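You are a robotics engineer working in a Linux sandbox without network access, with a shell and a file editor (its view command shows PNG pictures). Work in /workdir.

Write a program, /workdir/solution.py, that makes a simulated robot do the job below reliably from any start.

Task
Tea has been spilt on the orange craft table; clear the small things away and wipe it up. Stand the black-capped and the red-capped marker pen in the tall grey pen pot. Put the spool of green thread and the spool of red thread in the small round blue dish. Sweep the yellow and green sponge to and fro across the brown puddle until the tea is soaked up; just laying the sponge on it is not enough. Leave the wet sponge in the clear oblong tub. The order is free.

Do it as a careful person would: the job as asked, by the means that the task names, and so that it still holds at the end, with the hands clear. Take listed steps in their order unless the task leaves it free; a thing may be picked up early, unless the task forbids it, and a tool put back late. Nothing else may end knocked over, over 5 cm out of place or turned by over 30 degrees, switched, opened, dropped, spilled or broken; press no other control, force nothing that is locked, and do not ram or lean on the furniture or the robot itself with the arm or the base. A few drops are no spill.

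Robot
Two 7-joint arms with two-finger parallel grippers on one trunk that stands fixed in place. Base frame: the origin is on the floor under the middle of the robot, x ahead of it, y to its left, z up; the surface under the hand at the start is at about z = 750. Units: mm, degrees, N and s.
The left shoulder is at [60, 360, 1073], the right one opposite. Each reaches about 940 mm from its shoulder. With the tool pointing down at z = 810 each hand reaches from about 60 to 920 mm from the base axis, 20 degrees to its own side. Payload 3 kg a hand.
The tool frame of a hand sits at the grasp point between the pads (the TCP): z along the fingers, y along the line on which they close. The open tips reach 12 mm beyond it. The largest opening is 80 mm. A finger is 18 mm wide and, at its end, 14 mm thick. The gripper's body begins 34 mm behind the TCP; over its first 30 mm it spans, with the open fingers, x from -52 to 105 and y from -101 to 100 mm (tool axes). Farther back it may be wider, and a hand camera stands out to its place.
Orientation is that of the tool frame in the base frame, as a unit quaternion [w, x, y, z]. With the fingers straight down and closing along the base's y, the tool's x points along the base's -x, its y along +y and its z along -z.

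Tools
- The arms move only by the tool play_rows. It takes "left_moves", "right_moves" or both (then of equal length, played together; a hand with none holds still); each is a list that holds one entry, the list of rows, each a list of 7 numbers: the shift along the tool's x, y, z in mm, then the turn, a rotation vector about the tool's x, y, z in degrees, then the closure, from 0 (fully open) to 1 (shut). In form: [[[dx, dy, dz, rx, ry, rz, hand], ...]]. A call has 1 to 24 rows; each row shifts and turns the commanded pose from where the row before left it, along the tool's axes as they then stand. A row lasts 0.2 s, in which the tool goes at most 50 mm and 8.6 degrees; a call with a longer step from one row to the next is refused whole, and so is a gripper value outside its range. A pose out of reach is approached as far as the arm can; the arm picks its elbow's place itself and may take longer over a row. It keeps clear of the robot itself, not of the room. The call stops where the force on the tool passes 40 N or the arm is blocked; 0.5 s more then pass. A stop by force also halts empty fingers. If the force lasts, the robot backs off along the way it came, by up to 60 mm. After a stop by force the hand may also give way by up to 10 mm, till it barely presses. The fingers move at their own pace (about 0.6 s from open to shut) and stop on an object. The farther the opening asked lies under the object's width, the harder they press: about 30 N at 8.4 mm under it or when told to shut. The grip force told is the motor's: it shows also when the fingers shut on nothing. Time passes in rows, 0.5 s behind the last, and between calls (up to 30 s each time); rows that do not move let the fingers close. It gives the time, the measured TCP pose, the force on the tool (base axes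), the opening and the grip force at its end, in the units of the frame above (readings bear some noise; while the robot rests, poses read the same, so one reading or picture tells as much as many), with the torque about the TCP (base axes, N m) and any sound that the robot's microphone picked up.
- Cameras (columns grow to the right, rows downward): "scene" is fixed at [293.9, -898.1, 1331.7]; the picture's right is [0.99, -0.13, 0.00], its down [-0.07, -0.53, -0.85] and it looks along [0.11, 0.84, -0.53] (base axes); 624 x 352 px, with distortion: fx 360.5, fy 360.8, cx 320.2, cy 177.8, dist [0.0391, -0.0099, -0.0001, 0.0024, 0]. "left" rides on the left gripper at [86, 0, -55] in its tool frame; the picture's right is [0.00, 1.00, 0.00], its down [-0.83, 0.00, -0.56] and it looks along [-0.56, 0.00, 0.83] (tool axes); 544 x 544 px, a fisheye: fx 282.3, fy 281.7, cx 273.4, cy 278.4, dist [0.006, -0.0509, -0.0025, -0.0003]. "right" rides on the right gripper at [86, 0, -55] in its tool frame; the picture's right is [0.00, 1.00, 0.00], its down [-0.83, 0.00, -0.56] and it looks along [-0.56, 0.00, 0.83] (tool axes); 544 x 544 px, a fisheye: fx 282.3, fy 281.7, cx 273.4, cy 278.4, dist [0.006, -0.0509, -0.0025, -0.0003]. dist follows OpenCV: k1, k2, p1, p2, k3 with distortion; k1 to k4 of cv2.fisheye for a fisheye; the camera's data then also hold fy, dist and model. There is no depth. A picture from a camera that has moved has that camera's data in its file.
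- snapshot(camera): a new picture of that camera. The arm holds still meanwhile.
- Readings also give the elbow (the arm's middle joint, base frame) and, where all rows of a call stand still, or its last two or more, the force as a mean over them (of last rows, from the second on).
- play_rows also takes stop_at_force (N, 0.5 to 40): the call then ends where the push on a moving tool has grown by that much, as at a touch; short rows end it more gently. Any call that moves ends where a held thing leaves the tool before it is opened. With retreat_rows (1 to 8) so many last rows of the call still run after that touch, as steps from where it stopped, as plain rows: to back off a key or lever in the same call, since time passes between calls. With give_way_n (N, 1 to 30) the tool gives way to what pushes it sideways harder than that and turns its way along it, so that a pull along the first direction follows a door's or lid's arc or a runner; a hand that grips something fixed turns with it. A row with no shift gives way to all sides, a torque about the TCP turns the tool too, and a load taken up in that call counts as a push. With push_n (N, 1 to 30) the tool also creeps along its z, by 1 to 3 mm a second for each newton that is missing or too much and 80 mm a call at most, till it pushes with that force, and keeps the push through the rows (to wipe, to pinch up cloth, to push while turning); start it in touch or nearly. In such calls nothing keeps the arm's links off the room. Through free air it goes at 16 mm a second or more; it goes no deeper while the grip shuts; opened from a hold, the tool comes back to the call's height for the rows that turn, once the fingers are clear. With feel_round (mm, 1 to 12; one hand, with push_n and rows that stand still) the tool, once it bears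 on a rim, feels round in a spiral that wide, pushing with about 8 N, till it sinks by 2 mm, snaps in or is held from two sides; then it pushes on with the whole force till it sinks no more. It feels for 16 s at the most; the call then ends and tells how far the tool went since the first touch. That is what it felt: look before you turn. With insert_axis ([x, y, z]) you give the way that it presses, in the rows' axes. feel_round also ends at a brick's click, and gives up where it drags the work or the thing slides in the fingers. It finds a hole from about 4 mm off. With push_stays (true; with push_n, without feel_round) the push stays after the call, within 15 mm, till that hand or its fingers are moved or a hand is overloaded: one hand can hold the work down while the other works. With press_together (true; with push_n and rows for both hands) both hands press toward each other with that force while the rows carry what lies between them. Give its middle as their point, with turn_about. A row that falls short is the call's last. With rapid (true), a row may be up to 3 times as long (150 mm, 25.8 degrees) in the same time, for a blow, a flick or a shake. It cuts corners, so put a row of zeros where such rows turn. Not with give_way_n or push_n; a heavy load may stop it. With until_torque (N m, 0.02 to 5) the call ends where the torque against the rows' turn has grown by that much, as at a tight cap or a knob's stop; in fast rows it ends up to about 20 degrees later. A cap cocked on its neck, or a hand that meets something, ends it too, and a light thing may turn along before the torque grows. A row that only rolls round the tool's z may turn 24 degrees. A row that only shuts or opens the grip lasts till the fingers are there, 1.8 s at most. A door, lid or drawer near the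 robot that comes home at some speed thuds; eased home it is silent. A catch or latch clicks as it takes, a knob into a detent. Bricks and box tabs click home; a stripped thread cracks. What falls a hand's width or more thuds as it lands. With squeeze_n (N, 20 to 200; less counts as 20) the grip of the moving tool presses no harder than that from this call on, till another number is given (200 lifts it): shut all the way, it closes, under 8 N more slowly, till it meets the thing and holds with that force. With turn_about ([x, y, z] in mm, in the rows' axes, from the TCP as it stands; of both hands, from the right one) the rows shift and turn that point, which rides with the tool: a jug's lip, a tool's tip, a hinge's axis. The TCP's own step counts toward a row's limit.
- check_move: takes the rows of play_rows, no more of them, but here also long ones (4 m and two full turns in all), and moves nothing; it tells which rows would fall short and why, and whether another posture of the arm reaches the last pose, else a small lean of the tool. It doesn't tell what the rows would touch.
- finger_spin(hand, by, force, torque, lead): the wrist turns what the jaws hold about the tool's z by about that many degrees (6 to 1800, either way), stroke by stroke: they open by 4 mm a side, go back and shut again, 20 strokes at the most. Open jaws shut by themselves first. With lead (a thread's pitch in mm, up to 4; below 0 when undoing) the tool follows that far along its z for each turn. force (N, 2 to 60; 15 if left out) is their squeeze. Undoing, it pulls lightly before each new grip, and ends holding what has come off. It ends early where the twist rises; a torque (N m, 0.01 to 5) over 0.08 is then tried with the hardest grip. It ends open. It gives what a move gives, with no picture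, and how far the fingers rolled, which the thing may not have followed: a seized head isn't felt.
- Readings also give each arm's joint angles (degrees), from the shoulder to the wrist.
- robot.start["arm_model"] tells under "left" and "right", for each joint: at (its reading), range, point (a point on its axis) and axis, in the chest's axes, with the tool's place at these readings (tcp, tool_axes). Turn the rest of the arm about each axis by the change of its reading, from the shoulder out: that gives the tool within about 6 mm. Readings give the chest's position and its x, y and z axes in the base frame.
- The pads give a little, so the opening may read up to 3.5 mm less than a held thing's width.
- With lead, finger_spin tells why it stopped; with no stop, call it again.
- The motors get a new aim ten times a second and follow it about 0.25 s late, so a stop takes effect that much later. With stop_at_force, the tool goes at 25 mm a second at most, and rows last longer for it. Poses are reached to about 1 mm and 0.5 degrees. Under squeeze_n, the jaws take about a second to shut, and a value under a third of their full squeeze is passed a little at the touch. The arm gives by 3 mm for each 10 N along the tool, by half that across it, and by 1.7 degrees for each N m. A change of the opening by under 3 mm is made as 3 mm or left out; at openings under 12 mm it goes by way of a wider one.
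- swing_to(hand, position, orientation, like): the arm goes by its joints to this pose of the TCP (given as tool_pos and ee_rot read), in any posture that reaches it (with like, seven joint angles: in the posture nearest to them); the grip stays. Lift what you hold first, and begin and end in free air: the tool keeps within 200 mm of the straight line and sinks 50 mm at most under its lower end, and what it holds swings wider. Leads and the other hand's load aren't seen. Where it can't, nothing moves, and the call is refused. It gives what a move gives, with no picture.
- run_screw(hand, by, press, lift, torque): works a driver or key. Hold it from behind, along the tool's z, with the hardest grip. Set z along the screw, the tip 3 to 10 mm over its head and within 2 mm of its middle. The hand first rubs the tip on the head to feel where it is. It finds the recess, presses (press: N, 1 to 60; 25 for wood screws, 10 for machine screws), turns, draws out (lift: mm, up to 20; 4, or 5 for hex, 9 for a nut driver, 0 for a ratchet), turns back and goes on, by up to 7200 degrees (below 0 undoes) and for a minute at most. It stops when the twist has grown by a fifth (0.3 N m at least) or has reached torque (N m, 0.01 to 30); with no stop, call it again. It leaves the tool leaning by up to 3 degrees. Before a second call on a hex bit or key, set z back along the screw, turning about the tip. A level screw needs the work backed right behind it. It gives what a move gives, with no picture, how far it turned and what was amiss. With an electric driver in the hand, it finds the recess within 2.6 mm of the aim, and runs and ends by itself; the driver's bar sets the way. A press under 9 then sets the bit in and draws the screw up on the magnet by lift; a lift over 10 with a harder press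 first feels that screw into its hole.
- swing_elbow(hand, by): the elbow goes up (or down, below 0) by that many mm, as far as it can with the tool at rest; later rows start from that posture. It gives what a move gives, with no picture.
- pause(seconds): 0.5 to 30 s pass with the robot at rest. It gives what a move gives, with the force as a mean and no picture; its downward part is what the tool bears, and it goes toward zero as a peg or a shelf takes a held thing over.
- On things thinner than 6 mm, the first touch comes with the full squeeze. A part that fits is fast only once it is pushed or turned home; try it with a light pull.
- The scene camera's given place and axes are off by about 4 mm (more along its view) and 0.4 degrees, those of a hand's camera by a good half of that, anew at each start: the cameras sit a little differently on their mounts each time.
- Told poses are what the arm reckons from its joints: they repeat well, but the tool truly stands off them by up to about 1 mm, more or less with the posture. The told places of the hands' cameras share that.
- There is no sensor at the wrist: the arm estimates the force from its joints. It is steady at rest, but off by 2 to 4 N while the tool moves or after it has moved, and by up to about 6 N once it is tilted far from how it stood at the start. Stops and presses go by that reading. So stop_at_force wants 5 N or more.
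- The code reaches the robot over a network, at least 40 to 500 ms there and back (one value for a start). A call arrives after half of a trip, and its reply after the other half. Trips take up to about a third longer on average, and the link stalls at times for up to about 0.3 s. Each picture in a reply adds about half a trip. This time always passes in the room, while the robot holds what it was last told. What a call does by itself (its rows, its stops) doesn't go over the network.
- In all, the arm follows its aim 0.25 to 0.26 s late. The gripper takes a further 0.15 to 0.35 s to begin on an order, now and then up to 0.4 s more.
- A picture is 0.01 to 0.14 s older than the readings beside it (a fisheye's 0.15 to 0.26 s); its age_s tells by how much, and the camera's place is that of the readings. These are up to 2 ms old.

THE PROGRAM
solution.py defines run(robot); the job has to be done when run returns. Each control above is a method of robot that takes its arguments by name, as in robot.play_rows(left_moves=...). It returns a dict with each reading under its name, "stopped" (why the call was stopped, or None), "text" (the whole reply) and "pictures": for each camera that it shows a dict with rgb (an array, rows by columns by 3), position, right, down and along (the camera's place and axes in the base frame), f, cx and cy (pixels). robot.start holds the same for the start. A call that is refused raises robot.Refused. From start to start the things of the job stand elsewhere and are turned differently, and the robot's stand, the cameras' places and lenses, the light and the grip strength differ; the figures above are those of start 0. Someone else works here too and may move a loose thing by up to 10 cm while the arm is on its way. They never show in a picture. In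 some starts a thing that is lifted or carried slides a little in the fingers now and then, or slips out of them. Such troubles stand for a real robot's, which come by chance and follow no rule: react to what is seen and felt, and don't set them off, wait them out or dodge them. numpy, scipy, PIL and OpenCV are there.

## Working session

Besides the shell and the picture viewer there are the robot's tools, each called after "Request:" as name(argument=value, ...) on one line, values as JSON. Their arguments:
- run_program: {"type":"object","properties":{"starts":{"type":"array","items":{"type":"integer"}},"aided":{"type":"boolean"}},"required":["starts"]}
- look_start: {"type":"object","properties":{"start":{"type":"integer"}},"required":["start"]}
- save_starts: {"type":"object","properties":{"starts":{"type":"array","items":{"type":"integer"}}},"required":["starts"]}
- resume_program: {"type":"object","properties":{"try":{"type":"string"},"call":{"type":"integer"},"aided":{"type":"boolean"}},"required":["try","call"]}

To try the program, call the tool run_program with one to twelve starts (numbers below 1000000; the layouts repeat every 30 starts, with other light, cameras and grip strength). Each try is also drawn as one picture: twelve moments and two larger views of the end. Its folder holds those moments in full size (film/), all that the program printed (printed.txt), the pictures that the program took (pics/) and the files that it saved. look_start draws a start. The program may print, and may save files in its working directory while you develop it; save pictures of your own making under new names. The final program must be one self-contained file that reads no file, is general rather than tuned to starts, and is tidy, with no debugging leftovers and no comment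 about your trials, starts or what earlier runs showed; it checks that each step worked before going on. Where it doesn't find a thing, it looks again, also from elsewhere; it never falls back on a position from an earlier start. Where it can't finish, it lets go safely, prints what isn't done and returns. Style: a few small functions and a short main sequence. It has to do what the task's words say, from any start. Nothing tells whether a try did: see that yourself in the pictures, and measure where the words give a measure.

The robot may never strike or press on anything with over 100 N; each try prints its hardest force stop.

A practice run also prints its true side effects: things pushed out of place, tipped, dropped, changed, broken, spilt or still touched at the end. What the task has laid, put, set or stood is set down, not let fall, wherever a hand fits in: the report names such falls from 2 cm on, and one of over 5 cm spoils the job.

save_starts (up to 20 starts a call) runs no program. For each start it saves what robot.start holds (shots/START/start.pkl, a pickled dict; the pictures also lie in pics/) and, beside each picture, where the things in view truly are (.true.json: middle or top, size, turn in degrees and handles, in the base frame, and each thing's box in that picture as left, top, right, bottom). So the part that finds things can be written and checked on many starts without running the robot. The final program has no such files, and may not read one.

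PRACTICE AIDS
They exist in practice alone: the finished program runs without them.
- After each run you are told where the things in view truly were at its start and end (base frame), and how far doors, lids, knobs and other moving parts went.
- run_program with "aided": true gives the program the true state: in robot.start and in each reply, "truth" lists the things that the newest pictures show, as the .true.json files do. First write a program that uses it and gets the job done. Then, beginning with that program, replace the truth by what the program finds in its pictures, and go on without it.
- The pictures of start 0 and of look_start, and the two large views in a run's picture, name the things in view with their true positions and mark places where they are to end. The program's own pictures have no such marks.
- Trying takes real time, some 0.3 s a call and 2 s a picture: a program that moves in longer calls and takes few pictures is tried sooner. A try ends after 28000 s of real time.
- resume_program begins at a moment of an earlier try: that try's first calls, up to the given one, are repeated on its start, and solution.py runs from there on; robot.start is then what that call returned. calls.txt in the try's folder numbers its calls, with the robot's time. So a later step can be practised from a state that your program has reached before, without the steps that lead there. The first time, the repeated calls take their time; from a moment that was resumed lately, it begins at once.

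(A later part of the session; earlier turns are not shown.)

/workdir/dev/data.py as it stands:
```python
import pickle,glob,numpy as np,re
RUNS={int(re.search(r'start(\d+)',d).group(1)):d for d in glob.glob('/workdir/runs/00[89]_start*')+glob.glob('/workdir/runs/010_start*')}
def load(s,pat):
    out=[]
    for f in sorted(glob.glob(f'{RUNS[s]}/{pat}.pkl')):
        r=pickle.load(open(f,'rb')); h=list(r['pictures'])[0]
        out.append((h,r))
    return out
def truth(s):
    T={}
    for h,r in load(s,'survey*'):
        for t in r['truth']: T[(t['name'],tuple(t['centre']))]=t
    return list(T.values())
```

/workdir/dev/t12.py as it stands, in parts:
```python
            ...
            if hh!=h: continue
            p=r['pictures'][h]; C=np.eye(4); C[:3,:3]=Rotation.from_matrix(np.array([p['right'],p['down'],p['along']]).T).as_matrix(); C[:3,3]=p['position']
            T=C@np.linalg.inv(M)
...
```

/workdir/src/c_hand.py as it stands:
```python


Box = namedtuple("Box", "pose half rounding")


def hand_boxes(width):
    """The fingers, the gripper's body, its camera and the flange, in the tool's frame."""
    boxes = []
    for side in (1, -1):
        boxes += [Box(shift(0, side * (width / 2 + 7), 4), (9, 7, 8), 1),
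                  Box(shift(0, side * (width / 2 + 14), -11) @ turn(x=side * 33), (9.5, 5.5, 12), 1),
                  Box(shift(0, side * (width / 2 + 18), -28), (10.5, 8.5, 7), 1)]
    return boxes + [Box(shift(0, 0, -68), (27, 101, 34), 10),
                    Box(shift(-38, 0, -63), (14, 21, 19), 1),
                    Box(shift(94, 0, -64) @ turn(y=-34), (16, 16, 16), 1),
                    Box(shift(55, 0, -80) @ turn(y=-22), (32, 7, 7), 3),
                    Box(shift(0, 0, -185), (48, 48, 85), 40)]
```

View /workdir/view/m.png

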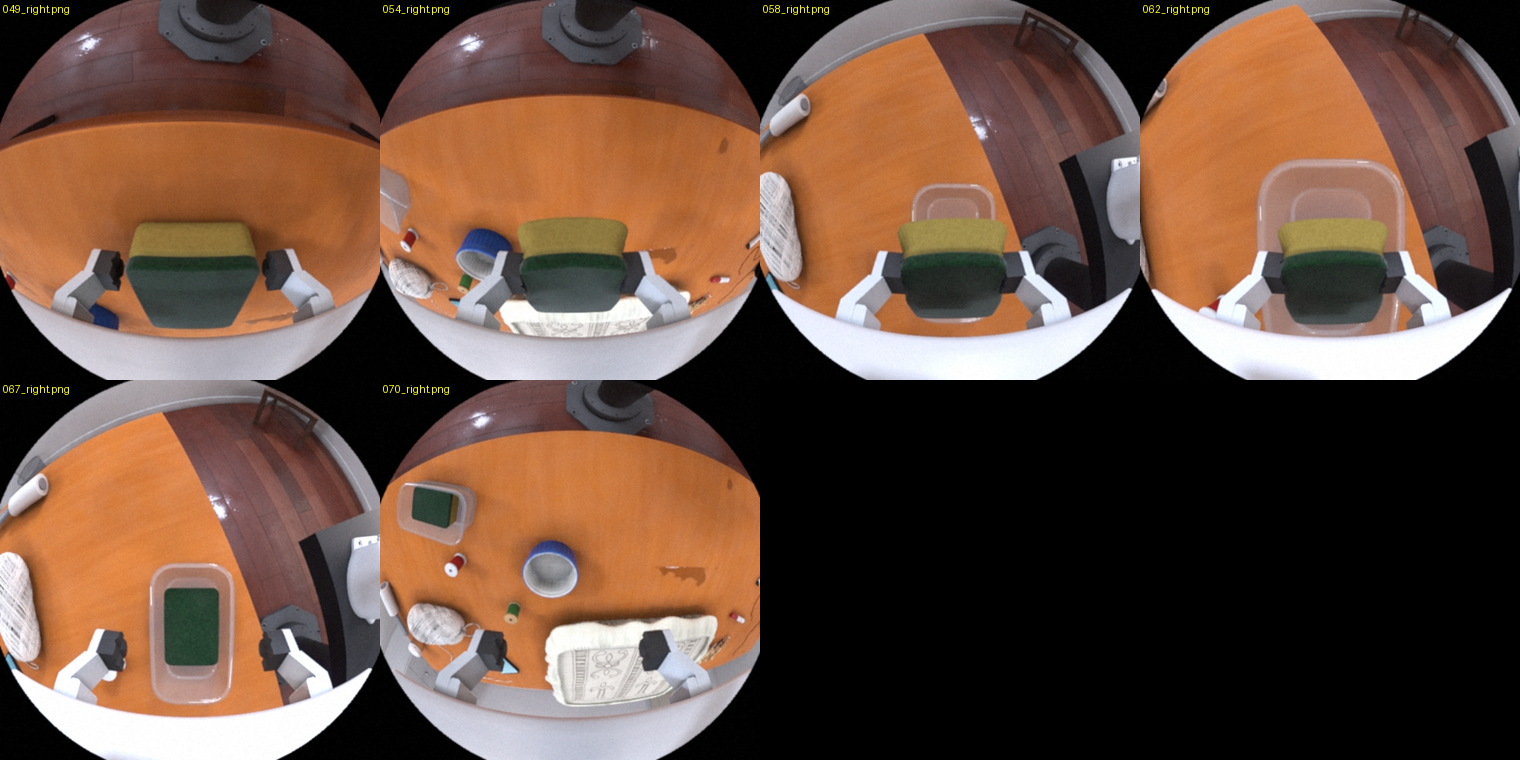

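```bash
cd /workdir && rm src/c_hand.py && cat > src/a_base.py <<'E'
"""Clear the pens and spools off the craft table, wipe up the tea and leave the sponge in the tub.

Units are mm, degrees and N; poses are 4x4 matrices in the robot's base frame.
"""
from collections import namedtuple
from itertools import groupby, product

import cv2
import numpy as np
from scipy.optimize import minimize
from scipy.spatial.transform import Rotation

TABLE = 750.0
SIDE = {"left": 1, "right": -1}
OTHER = {"left": "right", "right": "left"}
UP = np.array([0.0, 0.0, 1.0])


class Setback(Exception):
    """A step did not work; the table has to be looked at again."""


# ---------------------------------------------------------------- geometry

def shift(x=0.0, y=0.0, z=0.0):
    pose = np.eye(4)
    pose[:3, 3] = x, y, z
    return pose


def turn(x=0.0, y=0.0, z=0.0):
    """The turn by a rotation vector."""
    pose = np.eye(4)
    pose[:3, :3] = cv2.Rodrigues(np.radians([x, y, z], dtype=float))[0]
    return pose


def turned(pose, rotation):
    """The pose turned where it is, about the base's axes."""
    result = rotation @ pose
    result[:3, 3] = pose[:3, 3]
    return result


def raised(pose, height):
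    return shift(z=max(height - pose[2, 3], 0)) @ pose


def facing(yaw, tilt=0.0):
    """A tool that points down with its camera behind it, then is tilted forward (which lowers the camera)."""
    return turn(z=yaw) @ turn(y=180 - tilt)


def apply(pose, points):
    return points @ pose[:3, :3].T + pose[:3, 3]


def unit(vectors):
    return vectors / (np.linalg.norm(vectors, axis=-1, keepdims=True) + 1e-9)


def heading(vector):
    return np.degrees(np.arctan2(vector[1], vector[0]))


def gap(a, b):
    """The level distance between two poses."""
    return np.linalg.norm(a[:2, 3] - b[:2, 3])


def angle_between(a, b):
    return np.degrees(np.arccos(np.clip((np.sum(a[:3, :3] * b[:3, :3]) - 1) / 2, -1, 1)))


def ramp(value, zero, one):
    return np.clip((value - zero) / (one - zero), 0, 1)


def level_grid(low, high, step):
    return np.dstack(np.meshgrid(np.arange(low[0], high[0], step), np.arange(low[1], high[1], step), indexing="ij"))


def at_level(points, z):
    return np.concatenate([points, np.full((*points.shape[:-1], 1), z)], axis=-1)


def rim_points(polygon, count):
    """Evenly spaced points along a polygon, the outward normals there, and their spacing."""
    closed = np.vstack([polygon, polygon[:1]])
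    edges = np.diff(closed, axis=0)
    run = np.r_[0, np.cumsum(np.linalg.norm(edges, axis=1))]
    at = np.arange(count) * run[-1] / count
    points = np.c_[np.interp(at, run, closed[:, 0]), np.interp(at, run, closed[:, 1])]
    along = unit(edges[np.searchsorted(run[:-1], at, side="right") - 1])
    return points, np.c_[along[:, 1], -along[:, 0]], run[-1] / count


def within(polygon, points):
    edges = np.roll(polygon, -1, axis=0) - polygon
    normals = np.c_[edges[:, 1], -edges[:, 0]]
    return np.all(points @ normals.T <= np.sum(polygon * normals, axis=1), axis=-1)


def ring(radius, z, length=0.0, width=0.0):
    """A level circle or, with a length and a width, a rectangle with corners of that radius."""
    angle = np.radians(np.arange(3.75, 360, 7.5))
    circle = np.c_[np.cos(angle), np.sin(angle)]
    polygon = radius * circle + np.sign(circle) * np.maximum(np.array([length, width]) / 2 - radius, 0)
    return at_level(rim_points(polygon, 48)[0], z)


def rod(radius, low, high):
    return ring(radius, low), ring(radius, high)


# ---------------------------------------------------------------- the things and the hand

# parts: convex bodies, each a colour and two rings of points;
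# rests: how the thing can lie on a level floor, each with the turn about the vertical after which it looks the same;
# box: what it takes up in the hand.
Model = namedtuple("Model", "parts rests box")
Box = namedtuple("Box", "pose half rounding")
LYING = turn(y=90)


def pen_model(cap):
    parts = [("white", *rod(8.5, -59.5, 20)), (cap, *rod(9, 20, 66.5))]
    return Model(parts, [(shift(z=9) @ LYING, 360)], Box(shift(), (9, 9, 67.5), 8))


def spool_model(thread, flange):
    parts = [(thread, *rod(12, -18, 18)), (flange, *rod(14, 18, 21.5)), (flange, *rod(14, -21.5, -18))]
    return Model(parts, [(shift(z=21.5), 0), (shift(z=14) @ LYING, 180)], Box(shift(), (14, 14, 21.5), 11))


MODELS = {
    "pot": Model([("grey", *rod(41, -49, -41)), ("veil", *rod(41, -49, 49))],
                 [(shift(z=49), 0)], Box(shift(), (40, 40, 49), 0)),
    "dish": Model([("grey", *rod(44, 22.5, 23)), ("blue", ring(40, -23), ring(44, 21))],
                  [(shift(z=23), 0)], Box(shift(), (44, 44, 23), 0)),
    "tub": Model([("veil", ring(16, -30, 144, 74), ring(21, 30, 162, 90))],
                 [(shift(z=30.5), 180)], Box(shift(), (81, 45, 30.5), 0)),
    "black pen": pen_model("black"),
    "red pen": pen_model("red"),
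    "green spool": spool_model("green", "tan"),
    "red spool": spool_model("red", "white"),
    "sponge": Model([("green", ring(7, 9, 93, 61), ring(7, 16, 93, 61)),
                     ("yellow", ring(7, -16, 93, 61), ring(7, 9, 93, 61))],
                    [(shift(z=16), 180), (shift(z=16) @ turn(x=180), 180)], Box(shift(), (47, 31, 16), 5)),
}
HOME = {"black pen": "pot", "red pen": "pot", "green spool": "dish", "red spool": "dish", "sponge": "tub"}
FLOOR = {"pot": TABLE + 4, "dish": TABLE + 7.7, "tub": TABLE + 4}


def hand_boxes(opening):
    """The fingers, the gripper's body, its camera and the flange, in the tool's frame."""
    boxes = []
    for side in (1, -1):
        boxes += [Box(shift(0, side * (opening / 2 + 7), 4), (9, 7, 8), 1),
                  Box(shift(0, side * (opening / 2 + 14), -11) @ turn(x=side * 33), (9.5, 5.5, 12), 1),
                  Box(shift(0, side * (opening / 2 + 18), -28), (10.5, 8.5, 7), 1)]
    return boxes + [Box(shift(0, 0, -68), (27, 101, 34), 10),
                    Box(shift(-38, 0, -63), (14, 21, 19), 1),
                    Box(shift(94, 0, -64) @ turn(y=-34), (16, 16, 16), 1),
                    Box(shift(55, 0, -80) @ turn(y=-22), (32, 7, 7), 3),
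                    Box(shift(0, 0, -185), (48, 48, 85), 40)]


def box_of(name, pose):
    return MODELS[name].box._replace(pose=pose)
E
cat > src/b_see.py <<'E'


# ---------------------------------------------------------------- seeing

CAMERA_MOUNT = shift(85.5, 0, -54.5) @ turn(y=-34.25) @ turn(z=90)
PAD_CORNER = np.array([9, 49.1, -4.3])
PROBES = np.array([-3.5, -2.0, -0.8, 0.8, 2.0, 3.5])
BOX_CELLS = np.array([np.add(cell, corner) / 2 - 1 for cell in product(range(4), repeat=3)
                      for corner in product(range(2), repeat=3)])


def colour_maps(rgb):
    """How much each pixel has of each colour, from 0 to 1, judged against the table's own orange."""
    light = np.log(cv2.GaussianBlur(rgb.astype(np.float32), (0, 0), 0.7) + 4)
    sample = light[20:340:3, ::3].reshape(-1, 3)
    red_green, green_blue = sample[:, 0] - sample[:, 1], sample[:, 1] - sample[:, 2]
    orange = (abs(red_green - 0.55) < 0.2) & (green_blue > 0.45) & (sample[:, 0] > 4.2)
    table = np.median(sample[orange], axis=0) if orange.sum() > 200 else np.log([187, 111, 59])
    r, g, b = np.moveaxis(light - table.astype(np.float32), 2, 0)
    rg, gb = r - g, g - b
    pale = -(rg + gb) / 1.2
    neutral = ramp(abs(gb - rg + 0.15), 0.42, 0.24) * ramp(pale, 1.45, 1.25)
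    return {
        "table": ramp(np.hypot(rg - 0.04, gb - 0.06), 0.32, 0.2) * ramp(r, -1.3, -1.0),
        "white": neutral * ramp(pale, 0.55, 0.85) * ramp(g, 0.1, 0.45),
        "grey": neutral * ramp(pale, 0.6, 0.9) * ramp(r, -1.3, -0.9),
        "veil": neutral * ramp(pale, 0.12, 0.45) * ramp(r, -1.1, -0.75),
        "black": neutral * ramp(pale, 0.3, 0.7) * ramp(r, -0.4, -0.8),
        "tan": ramp(np.hypot(rg + 0.31, gb + 0.33), 0.3, 0.14) * ramp(g, -0.2, 0.1) * ramp(gb - rg, -0.2, -0.1),
        "red": ramp(rg - gb, 0.4, 0.8) * ramp(rg, -0.1, 0.1),
        "green": ramp(gb - rg, 0.2, 0.5) * ramp(-rg, 0.5, 0.75),
        "yellow": ramp(np.hypot(rg + 0.32, gb), 0.24, 0.13),
        "blue": ramp(-gb, 0.72, 0.92),
        "tint": r - b,
        "light": r,
    }


class View:
    """One picture of a hand's fisheye camera."""

    def __init__(self, picture, opening, eye_in_tool):
        self.picture = picture
        self.axes = np.array([picture["right"], picture["down"], picture["along"]])
        camera = shift(*picture["position"])
        camera[:3, :3] = Rotation.from_matrix(self.axes.T).as_matrix()
        self.tool = camera @ np.linalg.inv(CAMERA_MOUNT)
        self.eye = apply(self.tool, eye_in_tool)
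        self.colours = colour_maps(picture["rgb"])
        rows, columns = np.indices(picture["rgb"].shape[:2])
        off_centre = np.hypot(columns - picture["cx"], rows - picture["cy"])
        self.colours["seen"] = (off_centre < picture["f"]).astype(np.float32)
        for box in hand_boxes(opening)[:7]:
            self.hide(box._replace(pose=self.tool @ box.pose), 2)

    def pixels(self, points):
        x, y, z = np.moveaxis((points - self.eye) @ self.axes.T, -1, 0)
        radius = np.hypot(x, y) + 1e-9
        angle = np.minimum(np.arctan2(radius, z), 1.35)
        scale = angle * np.polyval([*self.picture["dist"][::-1], 1], angle ** 2) / radius
        return np.stack([x * scale * self.picture["f"] + self.picture["cx"],
                         y * scale * self.picture["fy"] + self.picture["cy"]], axis=-1).astype(np.float32)

    def read(self, colour, pixels):
        return cv2.remap(self.colours[colour], pixels, None, cv2.INTER_LINEAR)

    def sees(self, pose):
        return self.read("seen", self.pixels(pose[None, None, :3, 3]))[0, 0] > 0.5

    def hide(self, box, margin):
        """Mark the pixels of a box as not seen."""
        for cell in self.pixels(apply(box.pose, BOX_CELLS * np.add(box.half, margin))).reshape(-1, 8, 2):
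            cv2.fillConvexPoly(self.colours["seen"], cv2.convexHull(cell.round().astype(np.int32)), 0)

    def match(self, name, pose):
        """For each part of a thing: the contrast of its colour summed along its outline, and that outline's length."""
        distance = np.linalg.norm(pose[:3, 3] - self.eye)
        ahead = (pose[:3, 3] - self.eye) / distance
        right = unit(np.cross(self.axes[1], ahead))
        plane = np.array([right, np.cross(ahead, right)])
        parts = [(colour, apply(pose, np.vstack(rings)) - self.eye) for colour, *rings in MODELS[name].parts]
        result, in_front = np.zeros((len(parts), 2)), []
        for i in np.argsort([np.linalg.norm(rays.mean(axis=0)) for _, rays in parts]):
            colour, rays = parts[i]
            cast = rays @ plane.T * (distance / np.maximum(rays @ ahead, 5))[:, None]
            outline = cv2.convexHull(cast.astype(np.float32))[:, 0].astype(float)
            rim, normals, spacing = rim_points(outline, 80)
            probes = rim[:, None] + normals[:, None] * np.clip(distance / 200, 0.6, 2) * PROBES[:, None]
            pixels = self.pixels(pose[:3, 3] + probes @ plane)
            usable = self.read("seen", pixels).min(axis=1) * spacing
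            for cover in in_front:
                usable = usable * ~within(cover, probes[:, 0])
            contrast = self.read(colour, pixels) @ -np.sign(PROBES) * 2 / len(PROBES)
            result[i] = contrast @ usable, usable.sum()
            if colour != "veil":
                in_front.append(outline)
        return result


def pad_corner(view, side):
    """Where the corner between a black pad and its grey finger shows on the plane of the finger's near side."""
    grid = level_grid((30, -24), (60, 17), 0.2) * (side, 1)
    points = np.dstack([np.full(grid.shape[:2], PAD_CORNER[0]), grid])
    light = cv2.remap(view.picture["rgb"][..., 1], view.pixels(apply(view.tool, points)), None, cv2.INTER_CUBIC)
    y, z = np.moveaxis(level_grid((-13, -13), (13.1, 13.1), 0.2), 2, 0)
    on_side, on_slope = (z > 2) & (z < 12), (y + z < -2) & (y + z > -13)
    across = np.where(on_side, y, np.where(on_slope, (y - z) / np.sqrt(2), 99))
    score = cv2.filter2D(light.astype(np.float32), -1, (across * np.exp(-across ** 2 / 1.2)).astype(np.float32))
    return points[np.unravel_index(score.argmax(), score.shape)]


def true_eye(picture):
    """Where a hand's camera really sits in the tool's frame, judged by where the open pads show."""
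    nominal = CAMERA_MOUNT[:3, 3]
    view = View(picture, 80, nominal)
    weight, target = 0, 0
    for side in (1, -1):
        ray = unit(pad_corner(view, side) - nominal)
        off_ray = np.eye(3) - np.outer(ray, ray)
        weight, target = weight + off_ray, target + off_ray @ (PAD_CORNER * (1, side, 1))
    eye = np.linalg.solve(weight, target)
    return eye if np.linalg.norm(eye - nominal) < 12 else nominal


def likeness(views, name, pose):
    """From 0 to 1, how well the views show the thing at this pose."""
    contrast, length = sum(view.match(name, pose) for view in views).sum(axis=0)
    return contrast / (length + 25)


def is_shown(views, name, pose, least=0.38):
    """Whether the thing shows at this pose, with each of its colours where it should be."""
    found = sum(view.match(name, pose) for view in views)
    colours = np.array([part[0] for part in MODELS[name].parts])
    contrast, length = np.array([found[colours == colour].sum(axis=0) for colour in set(colours)]).T
    return contrast.sum() > least * (length.sum() + 25) and all(contrast > least / 2 * length - 8)


def refine(views, name, vary, steps, stiffness=0.0):
    """The best pose of the family vary(*numbers), searched from zeros by the given steps."""
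    def misfit(numbers):
        return stiffness * np.linalg.norm(numbers) - likeness(views, name, vary(*numbers))

    simplex = np.vstack([np.zeros(len(steps)), np.diag(steps)])
    options = {"initial_simplex": simplex, "xatol": 0.2, "fatol": 1e-3, "maxfev": 50 * len(steps)}
    return vary(*minimize(misfit, simplex[0], method="Nelder-Mead", options=options).x)


def plan_views(views, colour, grid, level):
    """For each view, the colour on a level grid and how well each place is seen."""
    points = at_level(grid, level)
    values, weights = [], []
    for view in views:
        pixels = view.pixels(points)
        values.append(view.read(colour, pixels))
        weights.append(view.read("seen", pixels) * (300 / np.linalg.norm(points - view.eye, axis=2)) ** 3)
    return np.array(values), np.array(weights)


def plan_map(views, colour, grid, level):
    values, weights = plan_views(views, colour, grid, level)
    return ((values * weights).sum(axis=0) / (weights.sum(axis=0) + 1e-3)).astype(np.float32)


def depth_in(mask, step):
    """How far inside the mask each cell lies."""
    return cv2.distanceTransform(mask.astype(np.uint8), cv2.DIST_L2, 5) * step


def stencil(points, step):
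    """A filter that answers to the points' footprint against its surroundings."""
    reach = int(np.linalg.norm(points[:, :2], axis=1).max() / step) + 8
    inside = np.zeros((2 * reach + 1, 2 * reach + 1), np.uint8)
    corners = np.round((points[:, 1::-1] / step + reach) * 16).astype(np.int32)
    cv2.fillConvexPoly(inside, cv2.convexHull(corners), 1, shift=4)
    around = abs(depth_in(inside == 0, step) - 12) < 6
    return (inside / inside.sum() - around / around.sum()).astype(np.float32)


def rough_poses(views, name, rest, period, low, high):
    """The three places in a level region where the thing's colours fit best."""
    step = 3.0
    grid = level_grid(np.subtract(low, 100), np.add(high, 100), step)
    parts = [(colour, apply(rest, np.vstack(rings))) for colour, *rings in MODELS[name].parts]
    maps = [plan_map(views, colour, grid, points[:, 2].max() - 5) for colour, points in parts]
    yaws = np.arange(0, max(period, 1), 10)
    scores = np.array([sum(cv2.filter2D(plan, -1, stencil(apply(turn(z=yaw), points), step))
                           for plan, (_, points) in zip(maps, parts)) for yaw in yaws])
    score = np.where(np.all((grid >= low) & (grid <= high), axis=2), scores.max(axis=0), -1)
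    for _ in range(3):
        cell = np.unravel_index(score.argmax(), score.shape)
        if score[cell] > 0.1:
            yield shift(*grid[cell]) @ turn(z=yaws[scores[:, cell[0], cell[1]].argmax()]) @ rest
        score[np.linalg.norm(grid - grid[cell], axis=2) < max(MODELS[name].box.half)] = -1


def nearest_views(views, pose):
    return sorted(views, key=lambda view: (not view.sees(pose), np.linalg.norm(view.eye - pose[:3, 3])))[:3]


def settle(views, name, guess):
    """The guess slid and turned on its floor to where it fits best."""
    return refine(nearest_views(views, guess), name,
                  lambda x, y, yaw: shift(x, y) @ turned(guess, turn(z=yaw)), [3, 3, 4])


def resting_poses(views, name, low, high, floor=TABLE):
    """Where in a region the thing may be resting on a level floor."""
    return [settle(views, name, guess) for rest, period in MODELS[name].rests
            for guess in rough_poses(views, name, shift(z=floor) @ rest, period, low, high)]


def leaning_pose(views, name, pot):
    """How the pen may be standing in the pot."""
    def lean(foot, top, flip):
        axis = unit(np.r_[top - foot, 90])
        tip = unit(np.cross(UP, axis)) * np.degrees(np.arccos(axis[2]))
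        return shift(*(pot[:2, 3] + foot), FLOOR["pot"] + 4) @ turn(*tip) @ shift(z=67.5) @ turn(x=flip)

    views = nearest_views(views, pot)
    wall = ring(27, 0)[::2, :2]
    guesses = [(wall[i], wall[(i + across) % 24], flip) for i in range(24) for across in range(8, 17) for flip in (0, 180)]
    foot, top, flip = max(guesses, key=lambda guess: likeness(views, name, lean(*guess)))
    return refine(views, name, lambda a, b, c, d: lean(foot + (a, b), top + (c, d), flip), [3, 3, 3, 3])


def best_shown(views, name, poses, least=0.38):
    """The pose among those given at which the thing shows best, or None where it doesn't show."""
    shown = [pose for pose in poses if is_shown(nearest_views(views, pose), name, pose, least)]
    return max(shown, key=lambda pose: likeness(nearest_views(views, pose), name, pose), default=None)


def held_pose(view, name, grip):
    """Where the held thing shows in the tool's frame; between the pads it can slide and swivel."""
    def vary(x, z, angle):
        return view.tool @ shift(x, 0, z) @ turn(y=angle) @ grip

    slides = product(range(-12, 13, 4), range(-12, 13, 4), range(-24, 25, 8))
    x, z, angle = max(slides, key=lambda slide: likeness([view], name, vary(*slide)) - 0.004 * np.linalg.norm(slide))
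    pose = refine([view], name, lambda a, b, c: vary(x + a, z + b, angle + c), [2, 2, 4], stiffness=0.002)
    return np.linalg.inv(view.tool) @ pose if is_shown([view], name, pose, 0.3) else None


def largest_patch(mask):
    _, labels, stats, _ = cv2.connectedComponentsWithStats(mask.astype(np.uint8))
    return labels == 1 + stats[1:, cv2.CC_STAT_AREA].argmax() if mask.any() else mask


def filled_hull(mask):
    hull = np.zeros(mask.shape, np.uint8)
    if mask.any():
        cv2.fillConvexPoly(hull, cv2.convexHull(cv2.findNonZero(mask.astype(np.uint8))), 1)
    return hull > 0


def columns(tops):
    """The points and the upright lines under them, which a hand coming down has to keep off."""
    points = np.vstack([tops - drop * UP for drop in range(0, 150, 12)])
    points = points[points[:, 2] > TABLE]
    return points[np.unique(np.round(points / (2.5, 2.5, 6)), axis=0, return_index=True)[1]]


def map_table(views):
    """Places well inside the table's edges, and the surface of whatever stands on it in these views."""
    step = 4.0
    grid = level_grid((130, -950), (1150, 950), step)

    def survey(level):
        bare, weights = plan_views(views, "table", grid, level)
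        seen = weights > 0.3 * weights.max(axis=0) * (weights.max(axis=0) > 0.02)
        return np.any((bare > 0.5) & (weights > 0.02), axis=0), seen.any(axis=0) & (weights.max(axis=0) > 0.02)

    bare, seen = survey(TABLE + 3)
    table = filled_hull(largest_patch(bare))
    covered = depth_in(depth_in(table & seen & ~bare, step) <= 6, step) <= 6
    depth = depth_in(covered & ~survey(TABLE + 40)[0], step)
    broad = depth_in(depth < 75, step) < 115
    rounded = 48 + np.sqrt(50 ** 2 - np.maximum(50 - depth, 0) ** 2)
    height = np.where(depth == 0, 25, np.where(broad, np.minimum(38 + 0.8 * depth, 78), rounded))
    tops = np.dstack([grid, TABLE + height])
    rim = covered & (depth < 9)
    clutter = np.vstack([columns(tops[::2, ::2][rim[::2, ::2]]), tops[::3, ::3][covered[::3, ::3]]])
    return grid[::10, ::10][depth_in(table, step)[::10, ::10] > 65], clutter
E
```

```text
(no output)
```

```bash
cd /workdir && python3 - <<'E'
s=open('src/b_see.py').read()
a=s.index('    def survey(level):'); b=s.index('    broad = ')
s=s[:a]+'''    def bare_and_seen(level):
        values, weights = plan_views(views, "table", grid, level)
        return np.any((values > 0.5) & (weights > 0.04), axis=0), np.any(weights > 0.04, axis=0)

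    bare, seen = bare_and_seen(TABLE + 3)
    table = filled_hull(largest_patch(bare))
    covered = depth_in(depth_in(table & seen & ~bare, step) <= 6, step) <= 6
    depth = depth_in(covered & ~bare_and_seen(TABLE + 40)[0], step)
'''+s[b:]
open('src/b_see.py','w').write(s)
E
cat > src/c_plan.py <<'E'


# ---------------------------------------------------------------- planning

# A place for the tool: how little it is liked, its pose, and how wide the fingers are open there.
Option = namedtuple("Option", "cost pose opening")
Wrist = namedtuple("Wrist", "centre spare bend twist roll")


def shoulder(hand):
    return np.array([60.0, 360 * SIDE[hand], 1073])


def wrist_at(hand, pose):
    """With the elbow up: the wrist's centre, the reach to spare, and the last three joint angles."""
    axis = pose[:3, 2]
    behind = pose[:3, 3] - 207 * axis - shoulder(hand)
    centre = behind - 88 * unit(behind * (1, 1, 0))
    for _ in range(3):
        span = np.linalg.norm(centre)
        line = centre / span
        slope = np.arccos(np.clip((span ** 2 + 393 ** 2 - 327 ** 2) / (2 * span * 393), -1, 1)) + np.radians(12)
        forearm = line * np.cos(slope) + unit(line * line[2] - UP) * np.sin(slope)
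        back = unit(axis * (forearm @ axis) - forearm)
        centre = behind + 88 * back
    twist = np.degrees(np.arccos(unit(axis - forearm * (forearm @ axis)) @ unit(forearm * forearm[2] - UP)))
    roll = SIDE[hand] * heading([back @ pose[:3, 0], back @ pose[:3, 1]])
    return Wrist(centre + shoulder(hand), 719 - np.linalg.norm(centre), np.degrees(np.arccos(forearm @ axis)),
                 twist, (roll + 225) % 360 - 225)


def strain(hand, pose):
    """A cost that grows as the arm nears its limits; infinite beyond them."""
    wrist = wrist_at(hand, pose)
    margins = np.array([wrist.spare + 2, wrist.bend - 12, 165 - wrist.bend, 125 - wrist.twist,
                        wrist.roll + 200, 110 - wrist.roll])
    return np.inf if margins.min() < 0 else 30 * np.sum(ramp(margins, 30, 0) ** 2)


def clearances(boxes, pose, points):
    """For each box that rides on the pose, its distance from the points and its height over the table."""
    near = points[np.linalg.norm(points[:, :2] - pose[:2, 3], axis=1) < 330]
    local = ((np.vstack([near, [0, 0, 0]]) - pose[:3, 3]) @ pose[:3, :3]).T.astype(np.float32)
    result = []
    for box in boxes:
        core = np.subtract(box.half, box.rounding)
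        outside = abs(box.pose[:3, :3].T @ (local - box.pose[:3, 3:])) - core[:, None]
        distance = np.sqrt((np.maximum(outside, 0) ** 2).sum(axis=0)) + np.minimum(outside.max(axis=0), 0)
        place = pose @ box.pose
        result.append(np.array([distance.min(), place[2, 3] - abs(place[2, :3]) @ core - TABLE]) - box.rounding)
    return np.array(result).T


def moving_boxes(hand, pose, opening, load):
    """The hand, the wrist and the held thing as boxes in the tool's frame."""
    wrist = Box(shift(*apply(np.linalg.inv(pose), wrist_at(hand, pose).centre)), (62, 62, 62), 62)
    return hand_boxes(opening) + [wrist] + ([box_of(*load)] if load else [])


def crowding(hand, option, load, obstacles):
    """A cost that grows as the hand nears other things; infinite where it would hit them or the table."""
    boxes = moving_boxes(hand, option.pose, option.opening, load)
    room, height = clearances(boxes, option.pose, obstacles)
    if room.min() < 1 or height[:6].min() < 1 or height[6:12].min() < 6:
        return np.inf
    return 40 * np.sum(ramp(room, 18, 0) ** 3) + 10 * np.sum(ramp(height[6:12], 18, 0) ** 2)


def ranked(hand, options, load, obstacles):
    """The options that can be had, the best first."""
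    waiting = sorted((option._replace(cost=option.cost + strain(hand, option.pose)) for option in options),
                     key=lambda option: option.cost)
    ready = []
    for option in waiting + [Option(np.inf, None, None)]:
        ready.sort(key=lambda other: other.cost)
        while ready and ready[0].cost < option.cost:
            yield ready.pop(0)
        if option.cost == np.inf:
            return
        ready.append(option._replace(cost=option.cost + crowding(hand, option, load, obstacles)))


def skin(name, pose):
    """Points on a thing's surface and under it."""
    rings = [low + (high - low) * share for _, low, high in MODELS[name].parts for share in np.linspace(0, 1, 9)]
    return columns(apply(pose, np.vstack(rings)))


def lean_and_yaw(pose):
    lean = unit(np.cross(pose[:3, 2], UP)) * np.degrees(np.arccos(np.clip(-pose[2, 2], -1, 1)))
    return np.r_[pose[:3, 3], lean[:2], heading(-(turn(*-lean) @ pose)[:2, 0])]


def sweep(hand, start, goal, roll_now):
    """Poses from start to goal, turning the way round that the wrist allows."""
    first, last = lean_and_yaw(start), lean_and_yaw(goal)
    expected = (SIDE[hand] * (wrist_at(hand, goal).roll - roll_now)
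                + heading(last[:3] - shoulder(hand)) - heading(first[:3] - shoulder(hand)))
    last[5] += 360 * np.round((first[5] + expected - last[5]) / 360)
    count = 2 + int(np.max(abs(last - first) / (45, 45, 45, 10, 10, 20)))
    return [shift(*state[:3]) @ turn(*state[3:5]) @ facing(state[5]) for state in np.linspace(first, last, count)]


def row(before, after, opening):
    step = np.linalg.inv(before) @ after
    return [*step[:3, 3], *Rotation.from_matrix(step[:3, :3]).as_rotvec(degrees=True), 1 - opening / 80]


def split(poses, step):
    """The poses with as many between them as keeps each step short enough for a row."""
    result = poses[:1]
    for before, after in zip(poses, poses[1:]):
        change = np.array(row(before, after, 0))
        count = 1 + int(max(np.linalg.norm(change[:3]) / step, np.linalg.norm(change[3:6]) / 8))
        result += [before @ shift(*change[:3] * i / count) @ turn(*change[3:6] * i / count) for i in range(1, count + 1)]
    return result


def with_point_at(orientation, point, target):
    """The pose of that orientation which puts a point of the tool's frame on the target."""
    return shift(*(target - orientation[:3, :3] @ point)) @ orientation


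def on_axis(pose, opening, depth):
    """The pose moved up or down so that the fingers' lowest corner is at that height."""
    lowest = clearances(hand_boxes(opening)[:6], pose, np.zeros((0, 3)))[1].min() + TABLE
    return shift(z=depth - lowest) @ pose


def pen_grasps(pen):
    """Near either end, with the hand leaning back along the pen so that it can stand the pen up."""
    for end, tilt, roll, opening in product((1, -1), (-40, -50, -28), (0, -9, 9, -17, 17), (46, 32)):
        top = end * pen[:3, 2]
        pose = shift(*pen[:3, 3] + 47 * top) @ turn(*roll * top) @ facing(heading(top), tilt)
        pose = turn(*roll * top)[:3, 2], pose
        while clearances(hand_boxes(opening)[:6], pose[1], np.zeros((0, 3)))[1].min() < 2:
            pose = pose[0], shift(*0.5 * pose[0]) @ pose[1]
        yield Option(25 * (end < 0) + 0.5 * abs(tilt + 40) + 1.5 * abs(roll) + 10 * (opening < 40), pose[1], opening)
E
```

```text
(no output)
```

```bash
cd /workdir && cat runs/005_start0/printed.txt | cut -c1-220 | head -60; cat runs/007_start0/printed.txt | cut -c1-250; sed -n 1,12p runs/005_start0/calls.txt | cut -c1-250
```

```text
left -> [ 480  260 1000] err [ 0.3 -0.6 -0.5] 0.5 F [-1.6, 0.8, -0.5] w 79.9 0.2 t 3.1 []
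left -> [ 480  230 1100] err [ 0.1  1.2 -0.2] 0.9 F [-1.0, -1.4, -1.2] w 79.9 0.0 t 6.4 []
right -> [ 478 -102  880] err [0.1 0.3 0.3] 0.3 F [-0.2, 0.9, -1.4] w 79.9 0.1 t 8.8 []
right -> [ 478 -102  772] err [-0.6  0.5  0.1] 0.3 F [-0.1, 2.6, -1.9] w 79.9 0.1 t 11.3 []
[([478.0, -102.0, 766.0], [[426.0, -89.0, 779.0], [446.0, -145.0, 767.0], [530.0, -115.0, 779.0], [510.0, -58.0, 767.0]], 782.0)]
right grip 60 -> 60.7 1.8 None
right grip 54 -> 54.0 4.5 stopped in row 1 (right hand): the held thing left the tool; the commanded pose is now the measured one
right grip 48 -> 49.7 5.3 None
[([478.0, -101.0, 766.0], [[426.0, -88.0, 779.0], [447.0, -145.0, 779.0], [530.0, -115.0, 779.0], [509.0, -58.0, 779.0]], 782.0)]
right -> [ 478 -102  850] err [ 0.2  0.3 -0.2] 0.4 F [-1.1, 1.9, -3.5] w 49.7 4.9 t 19.4 []
[([479.0, -101.0, 843.0], [[427.0, -88.0, 856.0], [448.0, -145.0, 830.0], [530.0, -115.0, 830.0], [510.0, -58.0, 856.0]], 860.0)]
right -> [420   0 800] err [-0.6  0.2  0.2] 0.4 F [0.8, 1.2, -1.5] w 49.7 5.2 t 22.8 []
right -> [420   0 776] err [ 0.3 -0.8 -0.3] 0.3 F [-0.7, 1.7, -1.5] w 49.7 5.0 t 24.3 []
right -> [420   0 773] err [0.4 0.9 0.3] 0.4 F [-0.6, 1.2, -1.5] w 49.7 5.4 t 25.4 []
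right -> [420   0 771] err [-0.5 -0.6  0.6] 0.3 F [-1.2, 2.3, -0.3] w 49.7 4.9 t 26.5 []
right -> [420   0 769] err [ 0.  -0.1  0.7] 0.3 F [-1.7, 0.8, 2.6] w 49.7 5.1 t 27.6 []
right -> [420   0 767] err [ 0.1 -0.2  1.3] 0.3 F [-1.6, 0.5, 4.5] w 49.9 5.4 t 28.7 []
right -> [420   0 770] err [ 0.1 -0.1 -1.3] 0.3 F [-1.6, 0.4, 2.8] w 49.9 5.3 t 29.8 []
right -> [420 170 770] err [ 0.1  0.8 -0.3] 0.1 F [0.8, -2.0, 0.9] w 49.7 5.1 t 33.2 []
[([421.0, 170.0, 766.0], [[376.0, 200.0, 778.0], [377.0, 139.0, 753.0], [465.0, 140.0, 753.0], [465.0, 201.0, 779.0]], 782.0)]
right -> [420 -60 770] err [-0.1  0.6 -0.9] 0.3 F [-1.3, 2.3, 0.1] w 49.7 4.5 t 37.9 []
right -> [420 -60 900] err [-0.3 -0.7 -1.5] 0.4 F [-0.2, 0.7, -1.7] w 49.7 5.1 t 40.1 []
right -> [ 420 -150  900] err [0.3 0.5 1.2] 0.5 F [-2.0, 2.2, -1.1] w 49.7 4.8 t 41.9 []
right -> [500 -60 800] err [0.3 0.8 0. ] 0.3 F [-1.5, 0.1, -1.7] w 49.7 5.1 t 44.8 []
right -> [500 -60 770] err [-0.2 -0.9  0.6] 0.4 F [-1.9, 1.1, 1.4] w 49.9 5.3 t 46.5 []
right -> [500 170 770] err [-1.1 -0.3 -0.4] 0.6 F [-0.3, -0.1, 1.3] w 49.7 5.4 t 50.5 []
right -> [500 170 900] err [ 0.000e+00 -1.000e-01 -1.015e+02] 0.5 F [0.1, 4.0, -3.9] w 49.7 4.7 t 51.9 []
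right -> [ 420 -150  900] err [-1.4  0.7 -0.1] 0.3 F [-0.5, 3.3, 0.9] w 49.7 4.7 t 56.3 []
[([419.0, -149.0, 893.0], [[375.0, -119.0, 905.0], [375.0, -179.0, 905.0], [464.0, -179.0, 905.0], [464.0, -119.0, 905.0]], 910.0)]
left -> [ 480  330 1100] err [-0.4  0.4 -0.4] 0.3 F [-0.7, -0.1, 0.1] w 79.9 0.1 t 59.5 []
right -> [ 420 -100  790] err [-0.5 -1.2  0.6] 0.2 F [-1.0, 1.1, -1.3] w 49.7 4.5 t 61.0 []
right -> [ 420 -100  772] err [ 0.3  0.1 -0.1] 0.1 F [0.2, 0.6, -0.6] w 49.7 5.6 t 62.5 []
right grip 80 -> 79.7 0.1 None
right -> [ 420 -100  779] err [ 0.2 -0.1 -0.3] 0.2 F [-0.1, 0.7, -2.6] w 79.7 0.0 t 65.3 []
right -> [ 388 -100  779] err [-0.1  0.4 -0.3] 0.2 F [0.6, 1.9, -1.0] w 79.7 0.0 t 66.8 []
[('sponge', [421.0, -100.0, 766.0], [[376.0, -70.0, 779.0], [376.0, -130.0, 779.0], [466.0, -130.0, 779.0], [466.0, -70.0, 779.0]], 782.0, None, None), ('plastic tub', [411.0, -430.0, 780.0], None, None, 69.0, 0)]
right grip 48 -> 49.0 4.9 None
right grip 48 -> 49.0 3.5 None
right -> [ 388 -100  900] err [-0.2  1.  -0.7] 0.2 F [0.5, 2.2, -2.6] w 48.8 2.8 t 73.0 []
[('sponge', [420.0, -98.0, 879.0], [[375.0, -70.0, 875.0], [376.0, -128.0, 875.0], [467.0, -128.0, 883.0], [467.0, -68.0, 883.0]], 902.0, None, None), ('plastic tub', [411.0, -430.0, 780.0], None, None, 69.0, 0)]
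right -> [ 406. -444.  920.] err [ 2.  -0.4  1.8] 0.5 F [-1.2, 3.5, -1.4] w 48.8 3.1 t 77.9 []
[('sponge', [412.0, -431.0, 886.0], [[372.0, -458.0, 911.0], [426.0, -477.0, 910.0], [453.0, -402.0, 862.0], [397.0, -383.0, 862.0]], 931.0, None, None), ('plastic tub', [411.0, -430.0, 780.0], None, None, 69.0, 0)]
right -> [ 406. -444.  840.] err [ 0.2 -0.4  0.3] 0.3 F [-1.0, 3.6, -0.1] w 48.8 3.4 t 81.2 []
right -> [ 406. -444.  828.] err [-0.9  0.9 -0.1] 0.1 F [-0.3, 2.3, 0.5] w 48.8 2.9 t 83.1 []
[('sponge', [410.0, -429.0, 795.0], [[369.0, -457.0, 817.0], [424.0, -476.0, 816.0], [452.0, -399.0, 775.0], [396.0, -379.0, 774.0]], 837.0, None, None), ('plastic tub', [411.0, -430.0, 780.0], None, None, 69.0, 0)]
right grip 76 -> 75.8 0.0 None
[('sponge', [408.0, -438.0, 770.0], [[365.0, -469.0, 783.0], [420.0, -490.0, 783.0], [452.0, -406.0, 783.0], [396.0, -385.0, 783.0]], 786.0, None, None), ('plastic tub', [411.0, -429.0, 780.0], None, None, 69.0, 0)]
right -> [ 406. -444.  920.] err [ 0.1  0.1 -1.1] 0.2 F [0.4, 1.5, -2.6] w 75.8 0.1 t 88.9 []
[('sponge', [408.0, -438.0, 770.0], [[365.0, -469.0, 783.0], [420.0, -490.0, 783.0], [452.0, -406.0, 783.0], [396.0, -385.0, 783.0]], 786.0, None, None), ('plastic tub', [411.0, -429.0, 780.0], None, None, 69.0, 0)]
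right -> [ 450 -200 1000] err [ 2.4  0.4 -0.3] 0.4 F [1.2, 0.9, -1.6] w 75.8 0.0 t 92.4 []
[('sponge', [408.0, -438.0, 770.0], [[365.0, -469.0, 783.0], [420.0, -490.0, 783.0], [452.0, -406.0, 783.0], [396.0, -385.0, 783.0]], 786.0, None, None), ('plastic tub', [411.0, -429.0, 780.0], None, None, 69.0, 0)]
1 3.1 s play_rows
2 6.4 s play_rows
3 8.8 s play_rows
4 11.3 s play_rows
5 11.6 s snapshot
6 13.3 s play_rows
7 14.8 s play_rows
8 16.7 s play_rows
9 17.1 s snapshot
10 19.4 s play_rows
11 19.9 s snapshot
12 20.5 s snapshot
```

```bash
cd /workdir && cat > dev/ev1.py <<'E'
import sys,time,glob; sys.path.insert(0,'/workdir/dev')
from data import *
for f in sorted(glob.glob('/workdir/src/*.py')): exec(compile(open(f).read(),f,'exec'))
def toolpose(r,h):
    q=r[h+'_ee_rot']; T=shift(*r[h+'_tool_pos']); T[:3,:3]=Rotation.from_quat([*q[1:],q[0]]).as_matrix(); return T
EYE={}
def eyes(s):
    if s not in EYE: EYE[s]={h:true_eye(load(s,f'survey_{h}0')[0][1]['pictures'][h]) for h in SIDE}
    return EYE[s]
def mk(s,h,r): return View(r['pictures'][h],r[h+'_width'],eyes(s)[h])
E
python3 - <<'E'
import sys; sys.path.insert(0,'/workdir/dev')
from ev1 import *
np.set_printoptions(precision=1,suppress=True,linewidth=200)
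for s in range(40,70,4):
    for h in SIDE:
        D=np.array([toolpose(r,h)[:3,3]-mk(s,h,r).tool[:3,3] for hh,r in load(s,'*') if hh==h])
        print(s,h,D.mean(0),D.std(0))
E
```

```text
40 left [-0.8  0.9  0.8] [0.3 0.3 0.7]
40 right [-0.7  0.4  0.1] [0.3 0.4 0.6]
44 left [-0.2  0.9  0.5] [0.1 0.2 0.2]
44 right [-0.6  0.5 -0.2] [0.3 0.4 0.4]
48 left [-0.8 -0.7  0.6] [0.2 0.4 0.4]
48 right [-0.3 -0.2  0.1] [0.3 0.3 0.4]
52 left [0.8 0.5 0.6] [0.2 0.2 0.2]
52 right [ 0.4  0.5 -0. ] [0.4 0.6 0.4]
56 left [ 1.1 -0.1  0.6] [0.2 0.2 0.3]
56 right [ 0.5  0.3 -0.1] [0.3 0.5 0.5]
60 left [-0.2 -1.   0.4] [0.3 0.3 0.5]
60 right [-0.1 -0.5 -0. ] [0.3 0.3 0.3]
64 left [-0.1 -1.1  0.7] [0.1 0.1 0.5]
64 right [ 0.4 -0.5 -0.1] [0.3 0.4 0.4]
68 left [-0.4 -1.   0.3] [0.2 0.2 0.3]
68 right [ 0.3 -0.7 -0.3] [0.2 0.5 0.3]
```

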